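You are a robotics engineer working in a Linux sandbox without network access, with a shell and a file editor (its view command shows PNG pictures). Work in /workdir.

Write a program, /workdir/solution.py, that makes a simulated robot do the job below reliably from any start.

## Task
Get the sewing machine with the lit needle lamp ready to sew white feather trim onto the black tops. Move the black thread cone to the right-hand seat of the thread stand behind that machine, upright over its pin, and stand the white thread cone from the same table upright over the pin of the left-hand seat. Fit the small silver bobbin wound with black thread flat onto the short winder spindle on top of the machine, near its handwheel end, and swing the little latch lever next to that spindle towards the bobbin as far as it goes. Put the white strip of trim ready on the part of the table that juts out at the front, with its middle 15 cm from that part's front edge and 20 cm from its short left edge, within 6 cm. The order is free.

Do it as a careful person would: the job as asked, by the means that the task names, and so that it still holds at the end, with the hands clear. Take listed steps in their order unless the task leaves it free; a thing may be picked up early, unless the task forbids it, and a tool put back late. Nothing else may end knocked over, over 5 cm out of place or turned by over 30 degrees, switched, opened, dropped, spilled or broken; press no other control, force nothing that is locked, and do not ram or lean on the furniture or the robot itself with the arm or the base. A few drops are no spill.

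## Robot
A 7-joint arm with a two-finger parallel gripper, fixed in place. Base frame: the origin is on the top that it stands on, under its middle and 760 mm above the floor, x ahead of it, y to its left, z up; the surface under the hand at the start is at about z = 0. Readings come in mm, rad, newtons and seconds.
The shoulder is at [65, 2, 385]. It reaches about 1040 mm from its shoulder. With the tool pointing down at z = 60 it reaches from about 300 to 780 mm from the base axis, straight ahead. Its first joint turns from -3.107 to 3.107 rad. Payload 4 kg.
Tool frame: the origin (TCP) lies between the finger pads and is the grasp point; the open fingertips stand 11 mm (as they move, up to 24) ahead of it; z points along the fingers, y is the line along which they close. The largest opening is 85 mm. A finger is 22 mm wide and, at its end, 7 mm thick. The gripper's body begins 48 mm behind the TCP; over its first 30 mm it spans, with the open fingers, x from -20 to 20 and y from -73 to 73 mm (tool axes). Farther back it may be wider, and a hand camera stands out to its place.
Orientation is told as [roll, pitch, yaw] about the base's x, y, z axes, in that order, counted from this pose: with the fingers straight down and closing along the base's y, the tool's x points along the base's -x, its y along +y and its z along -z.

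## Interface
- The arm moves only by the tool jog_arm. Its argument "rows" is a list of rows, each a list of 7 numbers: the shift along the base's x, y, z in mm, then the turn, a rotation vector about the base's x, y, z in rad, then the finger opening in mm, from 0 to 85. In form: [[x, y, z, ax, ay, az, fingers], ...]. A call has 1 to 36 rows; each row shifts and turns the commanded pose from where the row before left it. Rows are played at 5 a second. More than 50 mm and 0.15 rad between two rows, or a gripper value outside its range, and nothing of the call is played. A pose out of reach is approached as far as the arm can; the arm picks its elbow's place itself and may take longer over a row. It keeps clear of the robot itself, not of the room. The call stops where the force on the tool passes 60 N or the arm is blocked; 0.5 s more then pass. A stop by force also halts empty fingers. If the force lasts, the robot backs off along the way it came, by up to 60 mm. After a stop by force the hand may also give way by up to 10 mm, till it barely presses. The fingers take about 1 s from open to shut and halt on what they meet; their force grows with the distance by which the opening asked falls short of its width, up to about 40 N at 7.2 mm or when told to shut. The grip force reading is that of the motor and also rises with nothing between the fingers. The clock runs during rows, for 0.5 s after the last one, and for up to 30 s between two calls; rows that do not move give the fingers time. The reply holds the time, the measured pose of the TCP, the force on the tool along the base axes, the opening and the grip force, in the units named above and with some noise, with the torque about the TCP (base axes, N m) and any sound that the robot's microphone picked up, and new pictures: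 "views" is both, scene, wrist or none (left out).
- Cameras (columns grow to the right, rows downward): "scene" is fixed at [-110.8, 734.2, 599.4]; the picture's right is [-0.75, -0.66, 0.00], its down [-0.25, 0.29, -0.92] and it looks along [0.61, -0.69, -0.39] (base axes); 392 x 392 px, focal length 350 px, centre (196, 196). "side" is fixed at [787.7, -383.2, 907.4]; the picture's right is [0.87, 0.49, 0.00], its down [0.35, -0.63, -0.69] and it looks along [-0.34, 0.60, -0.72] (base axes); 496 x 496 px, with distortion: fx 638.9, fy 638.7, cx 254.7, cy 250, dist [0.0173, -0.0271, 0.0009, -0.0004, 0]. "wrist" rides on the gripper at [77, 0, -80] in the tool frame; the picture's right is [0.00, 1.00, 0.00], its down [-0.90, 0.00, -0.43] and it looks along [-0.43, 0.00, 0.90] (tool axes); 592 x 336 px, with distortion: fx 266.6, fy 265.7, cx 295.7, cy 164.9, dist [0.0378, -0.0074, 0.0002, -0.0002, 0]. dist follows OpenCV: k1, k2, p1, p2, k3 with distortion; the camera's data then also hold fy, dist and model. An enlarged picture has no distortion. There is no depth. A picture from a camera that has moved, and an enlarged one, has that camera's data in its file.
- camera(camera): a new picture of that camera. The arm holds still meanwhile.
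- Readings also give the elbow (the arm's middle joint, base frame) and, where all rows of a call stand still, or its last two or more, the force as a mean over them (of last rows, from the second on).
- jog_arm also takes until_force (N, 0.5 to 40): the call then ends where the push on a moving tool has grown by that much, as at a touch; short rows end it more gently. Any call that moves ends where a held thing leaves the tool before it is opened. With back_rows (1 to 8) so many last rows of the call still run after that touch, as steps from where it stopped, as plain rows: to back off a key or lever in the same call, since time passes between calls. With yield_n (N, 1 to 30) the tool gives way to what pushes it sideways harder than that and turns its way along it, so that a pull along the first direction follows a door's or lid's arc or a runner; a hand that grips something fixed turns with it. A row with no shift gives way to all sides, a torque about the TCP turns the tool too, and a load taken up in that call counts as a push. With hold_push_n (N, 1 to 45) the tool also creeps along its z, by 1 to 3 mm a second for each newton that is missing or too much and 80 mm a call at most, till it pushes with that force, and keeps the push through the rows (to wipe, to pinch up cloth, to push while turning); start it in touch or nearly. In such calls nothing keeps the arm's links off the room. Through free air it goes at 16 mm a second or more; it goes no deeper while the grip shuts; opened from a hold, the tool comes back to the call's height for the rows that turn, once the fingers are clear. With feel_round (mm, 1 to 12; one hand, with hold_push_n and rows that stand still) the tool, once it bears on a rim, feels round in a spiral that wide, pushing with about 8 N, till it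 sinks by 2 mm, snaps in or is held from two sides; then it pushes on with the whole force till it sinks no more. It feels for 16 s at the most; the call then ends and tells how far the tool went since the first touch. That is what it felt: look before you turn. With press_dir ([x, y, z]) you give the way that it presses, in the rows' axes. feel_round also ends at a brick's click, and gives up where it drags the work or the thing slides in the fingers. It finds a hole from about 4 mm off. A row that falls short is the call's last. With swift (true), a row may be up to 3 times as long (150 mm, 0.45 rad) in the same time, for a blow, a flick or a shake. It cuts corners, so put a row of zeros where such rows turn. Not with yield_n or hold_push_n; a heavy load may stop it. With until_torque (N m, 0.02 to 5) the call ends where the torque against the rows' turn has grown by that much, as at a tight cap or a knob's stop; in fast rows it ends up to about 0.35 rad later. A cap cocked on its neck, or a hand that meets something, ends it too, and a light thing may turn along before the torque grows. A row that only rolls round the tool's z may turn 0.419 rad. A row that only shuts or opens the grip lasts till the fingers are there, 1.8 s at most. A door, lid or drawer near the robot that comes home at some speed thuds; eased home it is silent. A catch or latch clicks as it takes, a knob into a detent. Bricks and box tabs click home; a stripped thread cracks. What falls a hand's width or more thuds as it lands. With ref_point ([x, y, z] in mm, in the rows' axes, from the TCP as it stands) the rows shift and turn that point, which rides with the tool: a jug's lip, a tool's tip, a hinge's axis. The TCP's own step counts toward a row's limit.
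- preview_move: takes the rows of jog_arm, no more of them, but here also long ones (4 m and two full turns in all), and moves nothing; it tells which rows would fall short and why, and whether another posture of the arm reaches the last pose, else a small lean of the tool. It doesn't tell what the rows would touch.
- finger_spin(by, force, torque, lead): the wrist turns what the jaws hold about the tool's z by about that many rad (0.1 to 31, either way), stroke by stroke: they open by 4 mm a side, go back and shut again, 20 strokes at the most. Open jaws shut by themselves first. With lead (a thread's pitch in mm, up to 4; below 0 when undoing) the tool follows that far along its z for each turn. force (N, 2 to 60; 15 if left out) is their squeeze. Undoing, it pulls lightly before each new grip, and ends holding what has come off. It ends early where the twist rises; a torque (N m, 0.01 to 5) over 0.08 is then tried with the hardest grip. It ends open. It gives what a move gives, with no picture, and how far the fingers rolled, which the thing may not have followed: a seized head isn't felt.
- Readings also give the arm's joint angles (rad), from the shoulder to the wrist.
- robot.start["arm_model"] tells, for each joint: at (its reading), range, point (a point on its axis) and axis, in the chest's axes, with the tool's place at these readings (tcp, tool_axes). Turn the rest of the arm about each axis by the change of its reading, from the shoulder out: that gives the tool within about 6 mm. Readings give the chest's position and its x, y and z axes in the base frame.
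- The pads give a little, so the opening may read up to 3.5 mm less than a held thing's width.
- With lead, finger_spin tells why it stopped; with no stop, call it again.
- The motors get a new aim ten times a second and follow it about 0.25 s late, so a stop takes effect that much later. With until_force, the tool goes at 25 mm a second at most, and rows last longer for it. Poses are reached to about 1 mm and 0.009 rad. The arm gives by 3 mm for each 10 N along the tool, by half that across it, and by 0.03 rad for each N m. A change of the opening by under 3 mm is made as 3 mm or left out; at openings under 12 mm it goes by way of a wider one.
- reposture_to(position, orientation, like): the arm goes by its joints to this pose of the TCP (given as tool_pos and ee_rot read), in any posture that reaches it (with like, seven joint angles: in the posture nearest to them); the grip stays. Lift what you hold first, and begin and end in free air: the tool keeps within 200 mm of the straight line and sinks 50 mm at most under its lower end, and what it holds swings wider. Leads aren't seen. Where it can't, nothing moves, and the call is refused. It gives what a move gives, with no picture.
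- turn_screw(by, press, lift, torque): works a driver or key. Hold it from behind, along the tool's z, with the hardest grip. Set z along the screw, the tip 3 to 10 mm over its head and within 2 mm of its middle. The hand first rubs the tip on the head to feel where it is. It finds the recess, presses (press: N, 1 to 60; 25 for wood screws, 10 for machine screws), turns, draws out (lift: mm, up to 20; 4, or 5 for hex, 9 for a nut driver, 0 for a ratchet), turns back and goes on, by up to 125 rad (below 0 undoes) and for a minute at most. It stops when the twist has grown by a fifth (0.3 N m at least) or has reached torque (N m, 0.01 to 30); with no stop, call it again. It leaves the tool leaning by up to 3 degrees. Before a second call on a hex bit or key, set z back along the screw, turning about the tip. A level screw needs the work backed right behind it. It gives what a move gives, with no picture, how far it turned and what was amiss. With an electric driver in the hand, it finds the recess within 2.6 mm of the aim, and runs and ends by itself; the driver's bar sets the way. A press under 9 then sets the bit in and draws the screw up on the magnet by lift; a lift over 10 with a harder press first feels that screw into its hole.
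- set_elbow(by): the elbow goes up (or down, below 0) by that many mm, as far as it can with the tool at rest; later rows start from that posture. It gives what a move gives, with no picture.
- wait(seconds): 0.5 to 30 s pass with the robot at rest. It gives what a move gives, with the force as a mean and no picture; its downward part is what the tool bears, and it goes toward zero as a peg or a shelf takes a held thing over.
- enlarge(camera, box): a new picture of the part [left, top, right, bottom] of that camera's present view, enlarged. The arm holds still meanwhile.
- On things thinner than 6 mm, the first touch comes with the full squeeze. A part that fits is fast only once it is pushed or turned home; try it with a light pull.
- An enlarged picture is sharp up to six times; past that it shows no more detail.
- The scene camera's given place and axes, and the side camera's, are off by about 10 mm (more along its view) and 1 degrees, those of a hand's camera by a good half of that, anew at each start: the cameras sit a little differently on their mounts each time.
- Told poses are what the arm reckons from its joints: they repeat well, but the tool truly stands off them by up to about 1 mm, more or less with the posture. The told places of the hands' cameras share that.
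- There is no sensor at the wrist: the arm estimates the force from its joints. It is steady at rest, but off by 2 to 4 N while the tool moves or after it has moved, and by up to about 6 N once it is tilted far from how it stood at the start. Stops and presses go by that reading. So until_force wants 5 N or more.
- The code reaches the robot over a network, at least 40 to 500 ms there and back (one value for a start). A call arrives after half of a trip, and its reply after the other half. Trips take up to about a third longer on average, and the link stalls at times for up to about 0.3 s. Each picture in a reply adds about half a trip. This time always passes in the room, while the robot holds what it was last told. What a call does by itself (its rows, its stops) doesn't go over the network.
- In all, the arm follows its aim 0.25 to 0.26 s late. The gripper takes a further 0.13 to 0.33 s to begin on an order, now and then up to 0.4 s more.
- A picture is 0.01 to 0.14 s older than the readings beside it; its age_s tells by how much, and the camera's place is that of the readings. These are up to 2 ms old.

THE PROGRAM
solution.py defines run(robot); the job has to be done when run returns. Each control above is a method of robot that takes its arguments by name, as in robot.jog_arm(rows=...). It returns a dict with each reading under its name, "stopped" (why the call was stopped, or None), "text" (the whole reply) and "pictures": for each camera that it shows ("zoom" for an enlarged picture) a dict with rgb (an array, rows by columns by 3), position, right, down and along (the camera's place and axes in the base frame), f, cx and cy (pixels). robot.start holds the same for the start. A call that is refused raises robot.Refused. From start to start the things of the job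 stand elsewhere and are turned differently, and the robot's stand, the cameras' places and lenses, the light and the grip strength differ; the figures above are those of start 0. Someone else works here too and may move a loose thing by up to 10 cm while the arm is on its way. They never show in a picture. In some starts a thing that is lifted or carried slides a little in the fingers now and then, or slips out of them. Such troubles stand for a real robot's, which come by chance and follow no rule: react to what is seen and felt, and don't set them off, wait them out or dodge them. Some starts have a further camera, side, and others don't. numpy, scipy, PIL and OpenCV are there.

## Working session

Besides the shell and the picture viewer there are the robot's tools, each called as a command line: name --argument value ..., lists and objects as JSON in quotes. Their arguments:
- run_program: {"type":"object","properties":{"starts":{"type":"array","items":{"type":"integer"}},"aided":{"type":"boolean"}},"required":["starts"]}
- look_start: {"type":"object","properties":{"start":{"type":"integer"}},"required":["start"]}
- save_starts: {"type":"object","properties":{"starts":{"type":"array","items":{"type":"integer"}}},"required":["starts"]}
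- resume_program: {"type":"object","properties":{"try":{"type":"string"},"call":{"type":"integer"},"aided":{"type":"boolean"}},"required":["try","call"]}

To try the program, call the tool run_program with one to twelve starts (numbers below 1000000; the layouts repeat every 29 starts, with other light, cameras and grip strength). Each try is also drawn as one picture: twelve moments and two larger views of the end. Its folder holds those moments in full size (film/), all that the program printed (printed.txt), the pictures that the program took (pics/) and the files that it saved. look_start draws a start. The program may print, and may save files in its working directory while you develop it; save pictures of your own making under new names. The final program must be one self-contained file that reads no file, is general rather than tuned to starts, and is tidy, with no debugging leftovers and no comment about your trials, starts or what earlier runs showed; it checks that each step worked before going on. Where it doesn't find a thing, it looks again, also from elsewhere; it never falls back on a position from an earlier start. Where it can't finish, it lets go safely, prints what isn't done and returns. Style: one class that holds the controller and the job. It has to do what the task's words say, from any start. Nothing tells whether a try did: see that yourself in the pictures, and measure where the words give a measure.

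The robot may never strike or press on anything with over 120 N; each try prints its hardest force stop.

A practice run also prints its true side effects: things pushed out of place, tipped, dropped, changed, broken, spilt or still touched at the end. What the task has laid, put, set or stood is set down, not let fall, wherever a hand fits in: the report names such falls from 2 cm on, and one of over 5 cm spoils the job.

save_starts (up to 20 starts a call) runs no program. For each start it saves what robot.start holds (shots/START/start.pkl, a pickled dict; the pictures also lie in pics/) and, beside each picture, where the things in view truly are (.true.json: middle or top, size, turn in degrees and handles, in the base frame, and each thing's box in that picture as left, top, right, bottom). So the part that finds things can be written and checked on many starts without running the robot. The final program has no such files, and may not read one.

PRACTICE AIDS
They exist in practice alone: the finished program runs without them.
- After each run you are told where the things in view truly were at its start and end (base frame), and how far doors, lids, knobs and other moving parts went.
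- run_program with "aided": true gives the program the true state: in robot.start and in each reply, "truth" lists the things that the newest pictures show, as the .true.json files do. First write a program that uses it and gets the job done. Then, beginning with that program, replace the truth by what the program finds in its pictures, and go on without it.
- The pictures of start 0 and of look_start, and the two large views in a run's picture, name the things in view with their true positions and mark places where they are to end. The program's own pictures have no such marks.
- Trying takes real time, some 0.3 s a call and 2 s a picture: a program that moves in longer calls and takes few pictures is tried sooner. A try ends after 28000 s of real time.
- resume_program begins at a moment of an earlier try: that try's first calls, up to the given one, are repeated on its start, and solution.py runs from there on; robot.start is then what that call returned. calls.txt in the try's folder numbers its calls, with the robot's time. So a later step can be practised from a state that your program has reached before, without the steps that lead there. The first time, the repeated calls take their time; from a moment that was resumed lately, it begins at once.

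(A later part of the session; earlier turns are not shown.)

run_program --starts '[99,81,82,83,84,85,86,87,88,89]' --aided true

```text
start 99: the program ran to its end; ended at 239 s after 164 calls; force stops 0; side effects: none; picture: runs/040_start99/film.png
truly, at the start (base frame, mm): thread cone middle [689.0, -3.0, 318.0], turned -135.0 degrees; thread stand second seat top [548.0, -102.0, 260.0], turned -135.0 degrees; thread cone middle [242.0, 315.0, 58.0], turned -76.0 degrees; thread stand first seat top [689.0, -3.0, 260.0], turned -135.0 degrees; bobbin middle [356.0, 363.0, 5.0], turned 18.0 degrees; winder spindle top [612.0, 237.0, 226.0], turned -135.0 degrees; bobbin winder latch middle [593.0, 212.0, 233.0], turned to 0.0 degrees (shut 0.0, open 26.0); feather trim middle [177.0, 106.0, 1.0], its own corners [[78.0, 186.0, 1.0], [261.0, 11.0, 2.0], [279.0, 35.0, 1.0], [101.0, 206.0, 1.0]], 100% lying open; sewing table front strip top [99.0, 85.0, 0.0], turned -135.0 degrees
truly, at the end (base frame, mm): thread cone middle [549.0, -105.0, 318.0], turned -135.0 degrees; thread stand second seat top [548.0, -102.0, 260.0], turned -135.0 degrees; thread cone middle [692.0, -7.0, 318.0], turned -76.0 degrees; thread stand first seat top [689.0, -3.0, 260.0], turned -135.0 degrees; bobbin middle [611.0, 237.0, 231.0], turned 23.0 degrees; winder spindle top [612.0, 237.0, 226.0], turned -135.0 degrees; bobbin winder latch middle [600.0, 215.0, 233.0], turned to 26.0 degrees (shut 0.0, open 26.0); feather trim middle [419.0, 379.0, 1.0], its own corners [[329.0, 291.0, 1.0], [524.0, 449.0, 1.0], [503.0, 471.0, 1.0], [313.0, 316.0, 1.0]], 100% lying open; sewing table front strip top [99.0, 85.0, 0.0], turned -135.0 degrees; sew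 button middle [570.0, 285.0, 176.0], slid to -0.0 (shut 0.0, open 3.0); needle lamp button middle [550.0, 265.0, 176.0], slid to -0.0 (shut 0.0, open 3.0); power switch middle [525.0, 242.0, 176.0], turned to 14.0 degrees (shut -14.0, open 14.0); winder spindle middle [612.0, 237.0, 225.0], turned to 25.8 degrees (shut 0.0, open 360.0); stitch length dial middle [546.0, 260.0, 98.0], turned to 0.0 degrees (shut -90.0, open 90.0); pre-tension knob middle [725.0, 426.0, 188.0], turned to 90.0 degrees (shut 0.0, open 180.0); handwheel middle [511.0, 137.0, 150.0], turned to 0.0 degrees (shut 0.0, open 360.0)
truly, parts that move: bobbin winder latch turns from 0 (shut) to 26 (open) degrees: 0 at the start, 0 to 26 on the way, 26 at the end; winder spindle turns from 0 (shut) to 360 (open) degrees: 0 at the start, 0 to 25.8 on the way, 25.8 at the end; power switch turns from -14 (shut) to 14 (open) degrees: 14 at the start, 14 to 14 on the way, 14 at the end; needle lamp button slides from 0 (shut) to 3 (open) mm: -0 at the start, -0 to -0 on the way, -0 at the end; sew button slides from 0 (shut) to 3 (open) mm: -0 at the start, -0 to -0 on the way, -0 at the end; handwheel turns from 0 (shut) to 360 (open) degrees: 0 at the start, 0 to 0 on the way, 0 at the end; stitch length dial turns from -90 (shut) to 90 (open) degrees: 0 at the start, 0 to 0 on the way, 0 at the end; pre-tension knob turns from 0 (shut) to 180 (open) degrees: 90 at the start, 90 to 90 on the way, 90 at the end
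The machine is ready.
 238.5 mount [-6.3  0.3  0.4] [ 0.3 -0.3 -0.2] winder [611.9 237.3 227. ] seats {'right': [549.2, -103.2, 260.3], 'left': [690.2, -3.2, 260.5]} cpu 11

start 81: the program ran to its end; ended at 385 s after 285 calls; force stops 0; side effects: none; picture: runs/040_start81/film.png
truly, at the start (base frame, mm): thread cone middle [725.0, 32.0, 318.0], turned -135.0 degrees; thread stand second seat top [583.0, -67.0, 260.0], turned -135.0 degrees; thread cone middle [363.0, 332.0, 58.0], turned -156.0 degrees; thread stand first seat top [725.0, 32.0, 260.0], turned -135.0 degrees; bobbin middle [478.0, 371.0, 5.0], turned 19.0 degrees; winder spindle top [647.0, 272.0, 226.0], turned -135.0 degrees; bobbin winder latch middle [629.0, 248.0, 233.0], turned to 0.0 degrees (shut 0.0, open 26.0); feather trim middle [212.0, 141.0, 1.0], its own corners [[114.0, 222.0, 1.0], [296.0, 46.0, 2.0], [315.0, 70.0, 1.0], [137.0, 241.0, 1.0]], 100% lying open; sewing table front strip top [134.0, 120.0, 0.0], turned -135.0 degrees; power switch middle [561.0, 277.0, 176.0], turned to 14.0 degrees (shut -14.0, open 14.0); needle lamp button middle [585.0, 300.0, 176.0], slid to -0.0 (shut 0.0, open 3.0); winder spindle middle [647.0, 272.0, 225.0], turned to 0.0 degrees (shut 0.0, open 360.0); sew button middle [606.0, 321.0, 176.0], slid to -0.0 (shut 0.0, open 3.0); handwheel middle [547.0, 172.0, 150.0], turned to 0.0 degrees (shut 0.0, open 360.0)
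truly, at the end (base frame, mm): thread cone middle [581.0, -66.0, 318.0], turned -135.0 degrees; thread stand second seat top [583.0, -67.0, 260.0], turned -135.0 degrees; thread cone middle [727.0, 30.0, 318.0], turned -157.0 degrees; thread stand first seat top [725.0, 32.0, 260.0], turned -135.0 degrees; bobbin middle [626.0, 289.0, 227.0], turned 75.0 degrees; winder spindle top [647.0, 272.0, 226.0], turned -135.0 degrees; bobbin winder latch middle [635.0, 251.0, 233.0], turned to 26.0 degrees (shut 0.0, open 26.0); feather trim middle [456.0, 415.0, 1.0], its own corners [[368.0, 324.0, 1.0], [558.0, 488.0, 1.0], [536.0, 509.0, 1.0], [351.0, 349.0, 1.0]], 100% lying open; sewing table front strip top [134.0, 120.0, 0.0], turned -135.0 degrees; sew button middle [606.0, 321.0, 176.0], slid to -0.0 (shut 0.0, open 3.0); needle lamp button middle [585.0, 300.0, 176.0], slid to -0.0 (shut 0.0, open 3.0); power switch middle [561.0, 277.0, 176.0], turned to 14.0 degrees (shut -14.0, open 14.0); winder spindle middle [647.0, 272.0, 225.0], turned to 149.3 degrees (shut 0.0, open 360.0); stitch length dial middle [582.0, 295.0, 98.0], turned to 0.0 degrees (shut -90.0, open 90.0); pre-tension knob middle [760.0, 462.0, 188.0], turned to 90.0 degrees (shut 0.0, open 180.0); handwheel middle [547.0, 172.0, 150.0], turned to 0.0 degrees (shut 0.0, open 360.0)
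truly, parts that move: bobbin winder latch turns from 0 (shut) to 26 (open) degrees: 0 at the start, 0 to 26 on the way, 26 at the end; power switch turns from -14 (shut) to 14 (open) degrees: 14 at the start, 14 to 14 on the way, 14 at the end; needle lamp button slides from 0 (shut) to 3 (open) mm: -0 at the start, -0 to -0 on the way, -0 at the end; winder spindle turns from 0 (shut) to 360 (open) degrees: 0 at the start, 0 to 149.3 on the way, 149.3 at the end; sew button slides from 0 (shut) to 3 (open) mm: -0 at the start, -0 to -0 on the way, -0 at the end; handwheel turns from 0 (shut) to 360 (open) degrees: 0 at the start, 0 to 0 on the way, 0 at the end; stitch length dial turns from -90 (shut) to 90 (open) degrees: 0 at the start, 0 to 0 on the way, 0 at the end; reverse lever turns from 0 (shut) to 24 (open) degrees: -0 at the start, -0 to -0 on the way, -0 at the end
the bobbin: it slipped out of the fingers
the bobbin: it is not to be seen
the bobbin: it is not to be seen
the bobbin: it is not to be seen
the bobbin: it is not to be seen
Not done: the bobbin.
 384.3 mount [ -1.1  -1.6 -10.5] [0.3 0.2 0.1] winder [647.9 271.5 227.2] seats {'right': [583.6, -68.2, 260.4], 'left': [725.5, 30.6, 259.9]} cpu 17

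start 82: the program ran to its end; ended at 271 s after 152 calls; force stops 0; side effects: none; picture: runs/040_start82/film.png
truly, at the start (base frame, mm): thread cone middle [725.0, 32.0, 318.0], turned -135.0 degrees; thread stand second seat top [583.0, -67.0, 260.0], turned -135.0 degrees; thread cone middle [445.0, 289.0, 58.0], turned 58.0 degrees; thread stand first seat top [725.0, 32.0, 260.0], turned -135.0 degrees; bobbin middle [387.0, 422.0, 5.0], turned -106.0 degrees; winder spindle top [647.0, 272.0, 226.0], turned -135.0 degrees; bobbin winder latch middle [629.0, 248.0, 233.0], turned to 0.0 degrees (shut 0.0, open 26.0); feather trim middle [212.0, 141.0, 1.0], its own corners [[114.0, 222.0, 1.0], [296.0, 46.0, 2.0], [315.0, 70.0, 1.0], [137.0, 241.0, 1.0]], 100% lying open; sewing table front strip top [134.0, 120.0, 0.0], turned -135.0 degrees; handwheel middle [547.0, 172.0, 150.0], turned to 0.0 degrees (shut 0.0, open 360.0)
truly, at the end (base frame, mm): thread cone middle [583.0, -67.0, 318.0], turned -135.0 degrees; thread stand second seat top [583.0, -67.0, 260.0], turned -135.0 degrees; thread cone middle [726.0, 30.0, 318.0], turned 58.0 degrees; thread stand first seat top [725.0, 32.0, 260.0], turned -135.0 degrees; bobbin middle [646.0, 272.0, 231.0], turned -113.0 degrees; winder spindle top [647.0, 272.0, 226.0], turned -135.0 degrees; bobbin winder latch middle [635.0, 251.0, 233.0], turned to 26.0 degrees (shut 0.0, open 26.0); feather trim middle [458.0, 410.0, 1.0], its own corners [[367.0, 324.0, 1.0], [565.0, 476.0, 1.0], [545.0, 499.0, 1.0], [351.0, 349.0, 1.0]], 100% lying open; sewing table front strip top [134.0, 120.0, 0.0], turned -135.0 degrees; sew button middle [606.0, 321.0, 176.0], slid to -0.0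 (shut 0.0, open 3.0); needle lamp button middle [585.0, 300.0, 176.0], slid to -0.0 (shut 0.0, open 3.0); power switch middle [561.0, 277.0, 176.0], turned to 14.0 degrees (shut -14.0, open 14.0); winder spindle middle [647.0, 272.0, 225.0], turned to -6.1 degrees (shut 0.0, open 360.0); stitch length dial middle [582.0, 295.0, 98.0], turned to 0.0 degrees (shut -90.0, open 90.0); pre-tension knob middle [760.0, 462.0, 188.0], turned to 90.0 degrees (shut 0.0, open 180.0); handwheel middle [547.0, 172.0, 150.0], turned to 0.0 degrees (shut 0.0, open 360.0)
truly, parts that move: bobbin winder latch turns from 0 (shut) to 26 (open) degrees: 0 at the start, 0 to 26 on the way, 26 at the end; handwheel turns from 0 (shut) to 360 (open) degrees: 0 at the start, 0 to 0 on the way, 0 at the end; power switch turns from -14 (shut) to 14 (open) degrees: 14 at the start, 14 to 14 on the way, 14 at the end; winder spindle turns from 0 (shut) to 360 (open) degrees: 0 at the start, -6.1 to 0 on the way, -6.1 at the end; sew button slides from 0 (shut) to 3 (open) mm: -0 at the start, -0 to -0 on the way, -0 at the end; needle lamp button slides from 0 (shut) to 3 (open) mm: -0 at the start, -0 to -0 on the way, -0 at the end; stitch length dial turns from -90 (shut) to 90 (open) degrees: 0 at the start, 0 to 0 on the way, 0 at the end; pre-tension knob turns from 0 (shut) to 180 (open) degrees: 90 at the start, 90 to 90 on the way, 90 at the end
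The machine is ready.
 270.1 mount [ 1.2 -5.4  0.9] [-0.5 -0.2 -0.3] winder [648.2 270.9 226.1] seats {'right': [583.8, -68.8, 259.9], 'left': [726.1, 29.8, 259.2]} cpu 11

start 83: the program ran to its end; ended at 292 s after 205 calls; force stops 0; side effects: none; picture: runs/040_start83/film.png
truly, at the start (base frame, mm): thread cone middle [760.0, 67.0, 318.0], turned -135.0 degrees; thread stand second seat top [619.0, -32.0, 260.0], turned -135.0 degrees; thread cone middle [431.0, 345.0, 58.0], turned -128.0 degrees; thread stand first seat top [760.0, 67.0, 260.0], turned -135.0 degrees; bobbin middle [535.0, 352.0, 5.0], turned 158.0 degrees; winder spindle top [682.0, 308.0, 226.0], turned -135.0 degrees; bobbin winder latch middle [664.0, 283.0, 233.0], turned to 0.0 degrees (shut 0.0, open 26.0); feather trim middle [247.0, 177.0, 1.0], its own corners [[149.0, 257.0, 1.0], [332.0, 82.0, 2.0], [350.0, 106.0, 1.0], [172.0, 276.0, 1.0]], 100% lying open; sewing table front strip top [170.0, 156.0, 0.0], turned -135.0 degrees
truly, at the end (base frame, mm): thread cone middle [620.0, -33.0, 318.0], turned -135.0 degrees; thread stand second seat top [619.0, -32.0, 260.0], turned -135.0 degrees; thread cone middle [762.0, 64.0, 318.0], turned -128.0 degrees; thread stand first seat top [760.0, 67.0, 260.0], turned -135.0 degrees; bobbin middle [682.0, 308.0, 231.0], turned 157.0 degrees; winder spindle top [682.0, 308.0, 226.0], turned -135.0 degrees; bobbin winder latch middle [670.0, 286.0, 233.0], turned to 26.0 degrees (shut 0.0, open 26.0); feather trim middle [491.0, 449.0, 1.0], its own corners [[407.0, 354.0, 1.0], [591.0, 526.0, 1.0], [569.0, 546.0, 1.0], [388.0, 378.0, 1.0]], 100% lying open; sewing table front strip top [170.0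, 156.0, 0.0], turned -135.0 degrees; power switch middle [596.0, 312.0, 176.0], turned to 14.0 degrees (shut -14.0, open 14.0); needle lamp button middle [621.0, 335.0, 176.0], slid to -0.0 (shut 0.0, open 3.0); sew button middle [641.0, 356.0, 176.0], slid to -0.0 (shut 0.0, open 3.0); winder spindle middle [682.0, 308.0, 225.0], turned to 1.8 degrees (shut 0.0, open 360.0); handwheel middle [582.0, 207.0, 150.0], turned to 0.0 degrees (shut 0.0, open 360.0); stitch length dial middle [617.0, 331.0, 98.0], turned to 0.0 degrees (shut -90.0, open 90.0); reverse lever middle [588.0, 332.0, 56.0], turned to -0.0 degrees (shut 0.0, open 24.0)
truly, parts that move: bobbin winder latch turns from 0 (shut) to 26 (open) degrees: 0 at the start, 0 to 26 on the way, 26 at the end; power switch turns from -14 (shut) to 14 (open) degrees: 14 at the start, 14 to 14 on the way, 14 at the end; handwheel turns from 0 (shut) to 360 (open) degrees: 0 at the start, 0 to 0 on the way, 0 at the end; winder spindle turns from 0 (shut) to 360 (open) degrees: 0 at the start, 0 to 1.9 on the way, 1.8 at the end; needle lamp button slides from 0 (shut) to 3 (open) mm: -0 at the start, -0 to -0 on the way, -0 at the end; sew button slides from 0 (shut) to 3 (open) mm: -0 at the start, -0 to -0 on the way, -0 at the end; stitch length dial turns from -90 (shut) to 90 (open) degrees: 0 at the start, 0 to 0 on the way, 0 at the end; pre-tension knob turns from 0 (shut) to 180 (open) degrees: 90 at the start, 90 to 90 on the way, 90 at the end
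the bobbin: the fingers met something on the way down
the bobbin: the fingers met something on the way down
the bobbin: the fingers met something on the way down
The machine is ready.
 292.0 mount [ 0.2 -0.1  0.3] [-0.  -0.1 -0.5] winder [681.  309.2 226.4] seats {'right': [618.5, -31.3, 259.1], 'left': [759.4, 68.7, 259.6]} cpu 12

start 84: the program ran to its end; ended at 223 s after 161 calls; force stops 0; side effects: none; picture: runs/040_start84/film.png
truly, at the start (base frame, mm): thread cone middle [725.0, 32.0, 318.0], turned -135.0 degrees; thread stand second seat top [583.0, -67.0, 260.0], turned -135.0 degrees; thread cone middle [389.0, 245.0, 58.0], turned 58.0 degrees; thread stand first seat top [725.0, 32.0, 260.0], turned -135.0 degrees; bobbin middle [436.0, 336.0, 5.0], turned 29.0 degrees; winder spindle top [647.0, 272.0, 226.0], turned -135.0 degrees; bobbin winder latch middle [629.0, 248.0, 233.0], turned to 0.0 degrees (shut 0.0, open 26.0); feather trim middle [212.0, 141.0, 1.0], its own corners [[114.0, 222.0, 1.0], [296.0, 46.0, 2.0], [315.0, 70.0, 1.0], [137.0, 241.0, 1.0]], 100% lying open; sewing table front strip top [134.0, 120.0, 0.0], turned -135.0 degrees
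truly, at the end (base frame, mm): thread cone middle [584.0, -67.0, 318.0], turned -135.0 degrees; thread stand second seat top [583.0, -67.0, 260.0], turned -135.0 degrees; thread cone middle [727.0, 31.0, 318.0], turned 57.0 degrees; thread stand first seat top [725.0, 32.0, 260.0], turned -135.0 degrees; bobbin middle [647.0, 272.0, 231.0], turned 23.0 degrees; winder spindle top [647.0, 272.0, 226.0], turned -135.0 degrees; bobbin winder latch middle [635.0, 251.0, 233.0], turned to 26.0 degrees (shut 0.0, open 26.0); feather trim middle [462.0, 417.0, 1.0], its own corners [[372.0, 329.0, 1.0], [567.0, 484.0, 1.0], [548.0, 507.0, 1.0], [355.0, 354.0, 1.0]], 100% lying open; sewing table front strip top [134.0, 120.0, 0.0], turned -135.0 degrees; sew button middle [606.0, 321.0, 176.0], slid to -0.0 (shut 0.0, open 3.0); needle lamp button middle [585.0, 300.0, 176.0], slid to -0.0 (shut 0.0, open 3.0); power switch middle [561.0, 277.0, 176.0], turned to 14.0 degrees (shut -14.0, open 14.0); winder spindle middle [647.0, 272.0, 225.0], turned to -0.6 degrees (shut 0.0, open 360.0); stitch length dial middle [582.0, 295.0, 98.0], turned to 0.0 degrees (shut -90.0, open 90.0); pre-tension knob middle [760.0, 462.0, 188.0], turned to 90.0 degrees (shut 0.0, open 180.0); handwheel middle [547.0, 172.0, 150.0], turned to 0.0 degrees (shut 0.0, open 360.0)
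truly, parts that move: bobbin winder latch turns from 0 (shut) to 26 (open) degrees: 0 at the start, 0 to 26 on the way, 26 at the end; handwheel turns from 0 (shut) to 360 (open) degrees: 0 at the start, 0 to 0 on the way, 0 at the end; power switch turns from -14 (shut) to 14 (open) degrees: 14 at the start, 14 to 14 on the way, 14 at the end; winder spindle turns from 0 (shut) to 360 (open) degrees: 0 at the start, -0.6 to 0 on the way, -0.6 at the end; needle lamp button slides from 0 (shut) to 3 (open) mm: -0 at the start, -0 to -0 on the way, -0 at the end; sew button slides from 0 (shut) to 3 (open) mm: -0 at the start, -0 to -0 on the way, -0 at the end; stitch length dial turns from -90 (shut) to 90 (open) degrees: 0 at the start, 0 to 0 on the way, 0 at the end; pre-tension knob turns from 0 (shut) to 180 (open) degrees: 90 at the start, 90 to 90 on the way, 90 at the end
The machine is ready.
 222.9 mount [-4.5 -2.3  3.4] [0.2 0.8 0.1] winder [647.  273.4 227. ] seats {'right': [583.2, -65.5, 261.2], 'left': [725.2, 33.3, 260.9]} cpu 11

start 85: the program ran to its end; ended at 347 s after 231 calls; force stops 0; side effects: none; picture: runs/040_start85/film.png
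truly, at the start (base frame, mm): thread cone middle [725.0, 32.0, 318.0], turned -135.0 degrees; thread stand second seat top [583.0, -67.0, 260.0], turned -135.0 degrees; thread cone middle [278.0, 375.0, 58.0], turned 102.0 degrees; thread stand first seat top [725.0, 32.0, 260.0], turned -135.0 degrees; bobbin middle [457.0, 296.0, 5.0], turned 93.0 degrees; winder spindle top [647.0, 272.0, 226.0], turned -135.0 degrees; bobbin winder latch middle [629.0, 248.0, 233.0], turned to 0.0 degrees (shut 0.0, open 26.0); feather trim middle [212.0, 141.0, 1.0], its own corners [[114.0, 222.0, 1.0], [296.0, 46.0, 2.0], [315.0, 70.0, 1.0], [137.0, 241.0, 1.0]], 100% lying open; sewing table front strip top [134.0, 120.0, 0.0], turned -135.0 degrees
truly, at the end (base frame, mm): thread cone middle [585.0, -69.0, 318.0], turned -135.0 degrees; thread stand second seat top [583.0, -67.0, 260.0], turned -135.0 degrees; thread cone middle [726.0, 31.0, 318.0], turned -55.0 degrees; thread stand first seat top [725.0, 32.0, 260.0], turned -135.0 degrees; bobbin middle [647.0, 272.0, 231.0], turned 90.0 degrees; winder spindle top [647.0, 272.0, 226.0], turned -135.0 degrees; bobbin winder latch middle [635.0, 251.0, 233.0], turned to 26.0 degrees (shut 0.0, open 26.0); feather trim middle [456.0, 416.0, 1.0], its own corners [[371.0, 322.0, 1.0], [556.0, 494.0, 1.0], [533.0, 514.0, 1.0], [353.0, 347.0, 1.0]], 100% lying open; sewing table front strip top [134.0, 120.0, 0.0], turned -135.0 degrees; sew button middle [606.0, 321.0, 176.0], slid to -0.0 (shut 0.0, open 3.0); needle lamp button middle [585.0, 300.0, 176.0], slid to -0.0 (shut 0.0, open 3.0); power switch middle [561.0, 277.0, 176.0], turned to 14.0 degrees (shut -14.0, open 14.0); winder spindle middle [647.0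, 272.0, 225.0], turned to 27.0 degrees (shut 0.0, open 360.0); stitch length dial middle [582.0, 295.0, 98.0], turned to 0.0 degrees (shut -90.0, open 90.0); handwheel middle [547.0, 172.0, 150.0], turned to 0.0 degrees (shut 0.0, open 360.0); reverse lever middle [552.0, 297.0, 56.0], turned to -0.0 degrees (shut 0.0, open 24.0)
truly, parts that move: bobbin winder latch turns from 0 (shut) to 26 (open) degrees: 0 at the start, 0 to 26 on the way, 26 at the end; power switch turns from -14 (shut) to 14 (open) degrees: 14 at the start, 14 to 14 on the way, 14 at the end; winder spindle turns from 0 (shut) to 360 (open) degrees: 0 at the start, 0 to 30.8 on the way, 27 at the end; needle lamp button slides from 0 (shut) to 3 (open) mm: -0 at the start, -0 to -0 on the way, -0 at the end; handwheel turns from 0 (shut) to 360 (open) degrees: 0 at the start, 0 to 0 on the way, 0 at the end; sew button slides from 0 (shut) to 3 (open) mm: -0 at the start, -0 to -0 on the way, -0 at the end; stitch length dial turns from -90 (shut) to 90 (open) degrees: 0 at the start, 0 to 0 on the way, 0 at the end; pre-tension knob turns from 0 (shut) to 180 (open) degrees: 90 at the start, 90 to 90 on the way, 90 at the end
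the white cone: it slipped out of the fingers
the white cone: the hand did not get to [446. 488.  95.] (out of reach)
the bobbin: the fingers shut to 0.0 mm
The machine is ready.
 346.7 mount [-3.4  1.   0.2] [ 0.1 -0.2  0.3] winder [647.2 273.5 226.7] seats {'right': [582.5, -65.9, 261.4], 'left': [724.7, 33.2, 260.6]} cpu 12

start 86: the program ran to its end; ended at 262 s after 160 calls; force stops 0; side effects: none; picture: runs/040_start86/film.png
truly, at the start (base frame, mm): thread cone middle [725.0, 32.0, 318.0], turned -135.0 degrees; thread stand second seat top [583.0, -67.0, 260.0], turned -135.0 degrees; thread cone middle [390.0, 242.0, 58.0], turned 51.0 degrees; thread stand first seat top [725.0, 32.0, 260.0], turned -135.0 degrees; bobbin middle [477.0, 289.0, 5.0], turned 76.0 degrees; winder spindle top [647.0, 272.0, 226.0], turned -135.0 degrees; bobbin winder latch middle [629.0, 248.0, 233.0], turned to 0.0 degrees (shut 0.0, open 26.0); feather trim middle [212.0, 141.0, 1.0], its own corners [[114.0, 222.0, 1.0], [296.0, 46.0, 2.0], [315.0, 70.0, 1.0], [137.0, 241.0, 1.0]], 100% lying open; sewing table front strip top [134.0, 120.0, 0.0], turned -135.0 degrees; handwheel middle [547.0, 172.0, 150.0], turned to 0.0 degrees (shut 0.0, open 360.0); winder spindle middle [647.0, 272.0, 225.0], turned to 0.0 degrees (shut 0.0, open 360.0); power switch middle [561.0, 277.0, 176.0], turned to 14.0 degrees (shut -14.0, open 14.0); needle lamp button middle [585.0, 300.0, 176.0], slid to -0.0 (shut 0.0, open 3.0); sew button middle [606.0, 321.0, 176.0], slid to -0.0 (shut 0.0, open 3.0)
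truly, at the end (base frame, mm): thread cone middle [585.0, -71.0, 318.0], turned -135.0 degrees; thread stand second seat top [583.0, -67.0, 260.0], turned -135.0 degrees; thread cone middle [724.0, 32.0, 318.0], turned 51.0 degrees; thread stand first seat top [725.0, 32.0, 260.0], turned -135.0 degrees; bobbin middle [647.0, 273.0, 231.0], turned 67.0 degrees; winder spindle top [647.0, 272.0, 226.0], turned -135.0 degrees; bobbin winder latch middle [635.0, 251.0, 233.0], turned to 26.0 degrees (shut 0.0, open 26.0); feather trim middle [455.0, 415.0, 1.0], its own corners [[372.0, 320.0, 1.0], [553.0, 496.0, 1.0], [530.0, 515.0, 1.0], [354.0, 343.0, 1.0]], 100% lying open; sewing table front strip top [134.0, 120.0, 0.0], turned -135.0 degrees; sew button middle [606.0, 321.0, 176.0], slid to -0.0 (shut 0.0, open 3.0); needle lamp button middle [585.0, 300.0, 176.0], slid to -0.0 (shut 0.0, open 3.0); power switch middle [561.0, 277.0, 176.0], turned to 14.0 degrees (shut -14.0, open 14.0); winder spindle middle [647.0, 272.0, 225.0], turned to 1.7 degrees (shut 0.0, open 360.0); stitch length dial middle [582.0, 295.0, 98.0], turned to 0.0 degrees (shut -90.0, open 90.0); pre-tension knob middle [760.0, 462.0, 188.0], turned to 90.0 degrees (shut 0.0, open 180.0); handwheel middle [547.0, 172.0, 150.0], turned to 0.0 degrees (shut 0.0, open 360.0)
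truly, parts that move: bobbin winder latch turns from 0 (shut) to 26 (open) degrees: 0 at the start, 0 to 26 on the way, 26 at the end; handwheel turns from 0 (shut) to 360 (open) degrees: 0 at the start, 0 to 0 on the way, 0 at the end; winder spindle turns from 0 (shut) to 360 (open) degrees: 0 at the start, 0 to 1.7 on the way, 1.7 at the end; power switch turns from -14 (shut) to 14 (open) degrees: 14 at the start, 14 to 14 on the way, 14 at the end; needle lamp button slides from 0 (shut) to 3 (open) mm: -0 at the start, -0 to -0 on the way, -0 at the end; sew button slides from 0 (shut) to 3 (open) mm: -0 at the start, -0 to -0 on the way, -0 at the end; stitch length dial turns from -90 (shut) to 90 (open) degrees: 0 at the start, 0 to 0 on the way, 0 at the end; reverse lever turns from 0 (shut) to 24 (open) degrees: -0 at the start, -0 to -0 on the way, -0 at the end
The machine is ready.
 261.5 mount [-0.1  5.7 -5.4] [ 0.1  0.5 -0.1] winder [645.9 271.9 227.3] seats {'right': [581.7, -67.4, 260.9], 'left': [722.4, 32.7, 262.2]} cpu 11

start 87: the program ran to its end; ended at 290 s after 163 calls; force stops 0; side effects: none; picture: runs/040_start87/film.png
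truly, at the start (base frame, mm): thread cone middle [725.0, 32.0, 318.0], turned -135.0 degrees; thread stand second seat top [583.0, -67.0, 260.0], turned -135.0 degrees; thread cone middle [310.0, 304.0, 58.0], turned 16.0 degrees; thread stand first seat top [725.0, 32.0, 260.0], turned -135.0 degrees; bobbin middle [371.0, 415.0, 5.0], turned -125.0 degrees; winder spindle top [647.0, 272.0, 226.0], turned -135.0 degrees; bobbin winder latch middle [629.0, 248.0, 233.0], turned to 0.0 degrees (shut 0.0, open 26.0); feather trim middle [212.0, 141.0, 1.0], its own corners [[114.0, 222.0, 1.0], [296.0, 46.0, 2.0], [315.0, 70.0, 1.0], [137.0, 241.0, 1.0]], 100% lying open; sewing table front strip top [134.0, 120.0, 0.0], turned -135.0 degrees; handwheel middle [547.0, 172.0, 150.0], turned to 0.0 degrees (shut 0.0, open 360.0)
truly, at the end (base frame, mm): thread cone middle [584.0, -68.0, 318.0], turned -135.0 degrees; thread stand second seat top [583.0, -67.0, 260.0], turned -135.0 degrees; thread cone middle [726.0, 31.0, 318.0], turned 17.0 degrees; thread stand first seat top [725.0, 32.0, 260.0], turned -135.0 degrees; bobbin middle [647.0, 273.0, 231.0], turned -125.0 degrees; winder spindle top [647.0, 272.0, 226.0], turned -135.0 degrees; bobbin winder latch middle [635.0, 251.0, 233.0], turned to 26.0 degrees (shut 0.0, open 26.0); feather trim middle [455.0, 416.0, 1.0], its own corners [[369.0, 323.0, 1.0], [556.0, 492.0, 1.0], [534.0, 512.0, 1.0], [351.0, 347.0, 1.0]], 100% lying open; sewing table front strip top [134.0, 120.0, 0.0], turned -135.0 degrees; sew button middle [606.0, 321.0, 176.0], slid to -0.0 (shut 0.0, open 3.0); needle lamp button middle [585.0, 300.0, 176.0], slid to -0.0 (shut 0.0, open 3.0); power switch middle [561.0, 277.0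, 176.0], turned to 14.0 degrees (shut -14.0, open 14.0); winder spindle middle [647.0, 272.0, 225.0], turned to 0.1 degrees (shut 0.0, open 360.0); stitch length dial middle [582.0, 295.0, 98.0], turned to 0.0 degrees (shut -90.0, open 90.0); pre-tension knob middle [760.0, 462.0, 188.0], turned to 90.0 degrees (shut 0.0, open 180.0); handwheel middle [547.0, 172.0, 150.0], turned to 0.0 degrees (shut 0.0, open 360.0)
truly, parts that move: bobbin winder latch turns from 0 (shut) to 26 (open) degrees: 0 at the start, 0 to 26 on the way, 26 at the end; handwheel turns from 0 (shut) to 360 (open) degrees: 0 at the start, 0 to 0 on the way, 0 at the end; power switch turns from -14 (shut) to 14 (open) degrees: 14 at the start, 14 to 14 on the way, 14 at the end; winder spindle turns from 0 (shut) to 360 (open) degrees: 0 at the start, 0 to 0.1 on the way, 0.1 at the end; needle lamp button slides from 0 (shut) to 3 (open) mm: -0 at the start, -0 to -0 on the way, -0 at the end; sew button slides from 0 (shut) to 3 (open) mm: -0 at the start, -0 to -0 on the way, -0 at the end; stitch length dial turns from -90 (shut) to 90 (open) degrees: 0 at the start, 0 to 0 on the way, 0 at the end; reverse lever turns from 0 (shut) to 24 (open) degrees: -0 at the start, -0 to -0 on the way, -0 at the end
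the white cone: the cone is no longer where it was
The machine is ready.
 289.4 mount [-3.8  3.1 -9.5] [-0.1  0.3  0.3] winder [647.4 272.3 227.2] seats {'right': [583.3, -67.4, 260.4], 'left': [725.3, 31.3, 259.8]} cpu 11

start 88: the program ran to its end; ended at 240 s after 171 calls; force stops 0; side effects: none; picture: runs/040_start88/film.png
truly, at the start (base frame, mm): thread cone middle [725.0, 32.0, 318.0], turned -135.0 degrees; thread stand second seat top [583.0, -67.0, 260.0], turned -135.0 degrees; thread cone middle [320.0, 383.0, 58.0], turned -109.0 degrees; thread stand first seat top [725.0, 32.0, 260.0], turned -135.0 degrees; bobbin middle [486.0, 301.0, 5.0], turned -51.0 degrees; winder spindle top [647.0, 272.0, 226.0], turned -135.0 degrees; bobbin winder latch middle [629.0, 248.0, 233.0], turned to 0.0 degrees (shut 0.0, open 26.0); feather trim middle [212.0, 141.0, 1.0], its own corners [[114.0, 222.0, 1.0], [296.0, 46.0, 2.0], [315.0, 70.0, 1.0], [137.0, 241.0, 1.0]], 100% lying open; sewing table front strip top [134.0, 120.0, 0.0], turned -135.0 degrees
truly, at the end (base frame, mm): thread cone middle [583.0, -69.0, 318.0], turned -135.0 degrees; thread stand second seat top [583.0, -67.0, 260.0], turned -135.0 degrees; thread cone middle [725.0, 31.0, 318.0], turned -109.0 degrees; thread stand first seat top [725.0, 32.0, 260.0], turned -135.0 degrees; bobbin middle [647.0, 272.0, 231.0], turned -52.0 degrees; winder spindle top [647.0, 272.0, 226.0], turned -135.0 degrees; bobbin winder latch middle [635.0, 251.0, 233.0], turned to 26.0 degrees (shut 0.0, open 26.0); feather trim middle [454.0, 410.0, 1.0], its own corners [[368.0, 317.0, 1.0], [554.0, 488.0, 1.0], [531.0, 508.0, 1.0], [351.0, 341.0, 1.0]],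 100% lying open; sewing table front strip top [134.0, 120.0, 0.0], turned -135.0 degrees; sew button middle [606.0, 321.0, 176.0], slid to -0.0 (shut 0.0, open 3.0); needle lamp button middle [585.0, 300.0, 176.0], slid to -0.0 (shut 0.0, open 3.0); power switch middle [561.0, 277.0, 176.0], turned to 14.0 degrees (shut -14.0, open 14.0); winder spindle middle [647.0, 272.0, 225.0], turned to 51.9 degrees (shut 0.0, open 360.0); stitch length dial middle [582.0, 295.0, 98.0], turned to 0.0 degrees (shut -90.0, open 90.0); pre-tension knob middle [760.0, 462.0, 188.0], turned to 90.0 degrees (shut 0.0, open 180.0); handwheel middle [547.0, 172.0, 150.0], turned to 0.0 degrees (shut 0.0, open 360.0)
truly, parts that move: bobbin winder latch turns from 0 (shut) to 26 (open) degrees: 0 at the start, 0 to 26 on the way, 26 at the end; power switch turns from -14 (shut) to 14 (open) degrees: 14 at the start, 14 to 14 on the way, 14 at the end; winder spindle turns from 0 (shut) to 360 (open) degrees: 0 at the start, 0 to 51.9 on the way, 51.9 at the end; needle lamp button slides from 0 (shut) to 3 (open) mm: -0 at the start, -0 to -0 on the way, -0 at the end; handwheel turns from 0 (shut) to 360 (open) degrees: 0 at the start, 0 to 0 on the way, 0 at the end; sew button slides from 0 (shut) to 3 (open) mm: -0 at the start, -0 to -0 on the way, -0 at the end; stitch length dial turns from -90 (shut) to 90 (open) degrees: 0 at the start, 0 to 0 on the way, 0 at the end; pre-tension knob turns from 0 (shut) to 180 (open) degrees: 90 at the start, 90 to 90 on the way, 90 at the end
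the white cone: the cone is no longer where it was
The machine is ready.
 239.8 mount [-4.7 -0.6  4. ] [-0.5 -0.3 -0.2] winder [646.5 271.9 227.2] seats {'right': [582.9, -68.2, 259.9], 'left': [723.6, 32.3, 261.9]} cpu 12

start 89: the program ran to its end; ended at 257 s after 169 calls; force stops 0; side effects: none; picture: runs/040_start89/film.png
truly, at the start (base frame, mm): thread cone middle [725.0, 32.0, 318.0], turned -135.0 degrees; thread stand second seat top [583.0, -67.0, 260.0], turned -135.0 degrees; thread cone middle [335.0, 345.0, 58.0], turned -144.0 degrees; thread stand first seat top [725.0, 32.0, 260.0], turned -135.0 degrees; bobbin middle [469.0, 345.0, 5.0], turned 52.0 degrees; winder spindle top [647.0, 272.0, 226.0], turned -135.0 degrees; bobbin winder latch middle [629.0, 248.0, 233.0], turned to 0.0 degrees (shut 0.0, open 26.0); feather trim middle [212.0, 141.0, 1.0], its own corners [[114.0, 222.0, 1.0], [296.0, 46.0, 2.0], [315.0, 70.0, 1.0], [137.0, 241.0, 1.0]], 100% lying open; sewing table front strip top [134.0, 120.0, 0.0], turned -135.0 degrees; handwheel middle [547.0, 172.0, 150.0], turned to 0.0 degrees (shut 0.0, open 360.0)
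truly, at the end (base frame, mm): thread cone middle [586.0, -70.0, 318.0], turned -133.0 degrees; thread stand second seat top [583.0, -67.0, 260.0], turned -135.0 degrees; thread cone middle [726.0, 31.0, 318.0], turned -145.0 degrees; thread stand first seat top [725.0, 32.0, 260.0], turned -135.0 degrees; bobbin middle [647.0, 273.0, 231.0], turned 53.0 degrees; winder spindle top [647.0, 272.0, 226.0], turned -135.0 degrees; bobbin winder latch middle [635.0, 251.0, 233.0], turned to 26.0 degrees (shut 0.0, open 26.0); feather trim middle [457.0, 412.0, 1.0], its own corners [[371.0, 319.0, 1.0], [557.0, 489.0, 1.0], [535.0, 509.0, 1.0], [354.0, 343.0, 1.0]], 100% lying open; sewing table front strip top [134.0, 120.0, 0.0], turned -135.0 degrees; sew button middle [606.0, 321.0, 176.0], slid to -0.0 (shut 0.0, open 3.0); needle lamp button middle [585.0, 300.0, 176.0], slid to -0.0 (shut 0.0, open 3.0); power switch middle [561.0, 277.0, 176.0], turned to 14.0 degrees (shut -14.0, open 14.0); winder spindle middle [647.0, 272.0, 225.0], turned to 5.5 degrees (shut 0.0, open 360.0); stitch length dial middle [582.0, 295.0, 98.0], turned to 0.0 degrees (shut -90.0, open 90.0); pre-tension knob middle [760.0, 462.0, 188.0], turned to 90.0 degrees (shut 0.0, open 180.0); handwheel middle [547.0, 172.0, 150.0], turned to 0.0 degrees (shut 0.0, open 360.0)
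truly, parts that move: bobbin winder latch turns from 0 (shut) to 26 (open) degrees: 0 at the start, 0 to 26 on the way, 26 at the end; handwheel turns from 0 (shut) to 360 (open) degrees: 0 at the start, 0 to 0 on the way, 0 at the end; power switch turns from -14 (shut) to 14 (open) degrees: 14 at the start, 14 to 14 on the way, 14 at the end; winder spindle turns from 0 (shut) to 360 (open) degrees: 0 at the start, 0 to 5.5 on the way, 5.5 at the end; needle lamp button slides from 0 (shut) to 3 (open) mm: -0 at the start, -0 to -0 on the way, -0 at the end; sew button slides from 0 (shut) to 3 (open) mm: -0 at the start, -0 to -0 on the way, -0 at the end; stitch length dial turns from -90 (shut) to 90 (open) degrees: 0 at the start, 0 to 0 on the way, 0 at the end; pre-tension knob turns from 0 (shut) to 180 (open) degrees: 90 at the start, 90 to 90 on the way, 90 at the end
the white cone: it slipped out of the fingers
The machine is ready.
 257.1 mount [-5.7  3.9 -3.2] [-0.2  0.4 -0. ] winder [647.2 271.8 226.4] seats {'right': [583.1, -67.4, 260.3], 'left': [724.3, 32.4, 261.3]} cpu 12
```

```bash
cd /workdir && ls && ls src dev && wc -l src/*
```

```text
__pycache__
dev
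pics
runs
shots
solution.py
src
start0
dev:
a.png
b.png
bak
base.py
c15.png
c16.png
c22.png
c23.png
c24.png
c25.png
d_see_old.py.txt
dbg.py
e1.py
e10.py
e11.py
e12.py
e13.py
e14.py
e15.py
e2.py
e3.py
e4.py
e5.py
e6.py
e7.py
e8.py
e9.py
ed.py
fs.py
fs2.py
fs3.py
g1.py
kin.py
lg.py
m_scene_0.png
m_scene_12.png
m_scene_24.png
m_side_0.png
m_side_12.png
m_side_24.png
m_wrist_0.png
m_wrist_12.png
m_wrist_24.png
mk.sh
mm.py
mont.py
off.py
pv.py
q.py
res.py
sol_prev.py
t1.py
t10.py
t2.pkl
t2.py
t20.py
t21.py
t22.py
t23.py
t3.py
t4.py
t5.py
t6.py
t7.py
t8.py
t9.py
tb.py
tb2.py
tb3.py
tr.py
ts.py
tt.py
which.txt
x1.py
x2.py
x3.py
x4.py

src:
a_head.py
b_move.py
c_geom.py
d_see.py
e_job.py
z_run.py
   85 src/a_head.py
  181 src/b_move.py
  122 src/c_geom.py
  208 src/d_see.py
  460 src/e_job.py
    4 src/z_run.py
 1060 total
```

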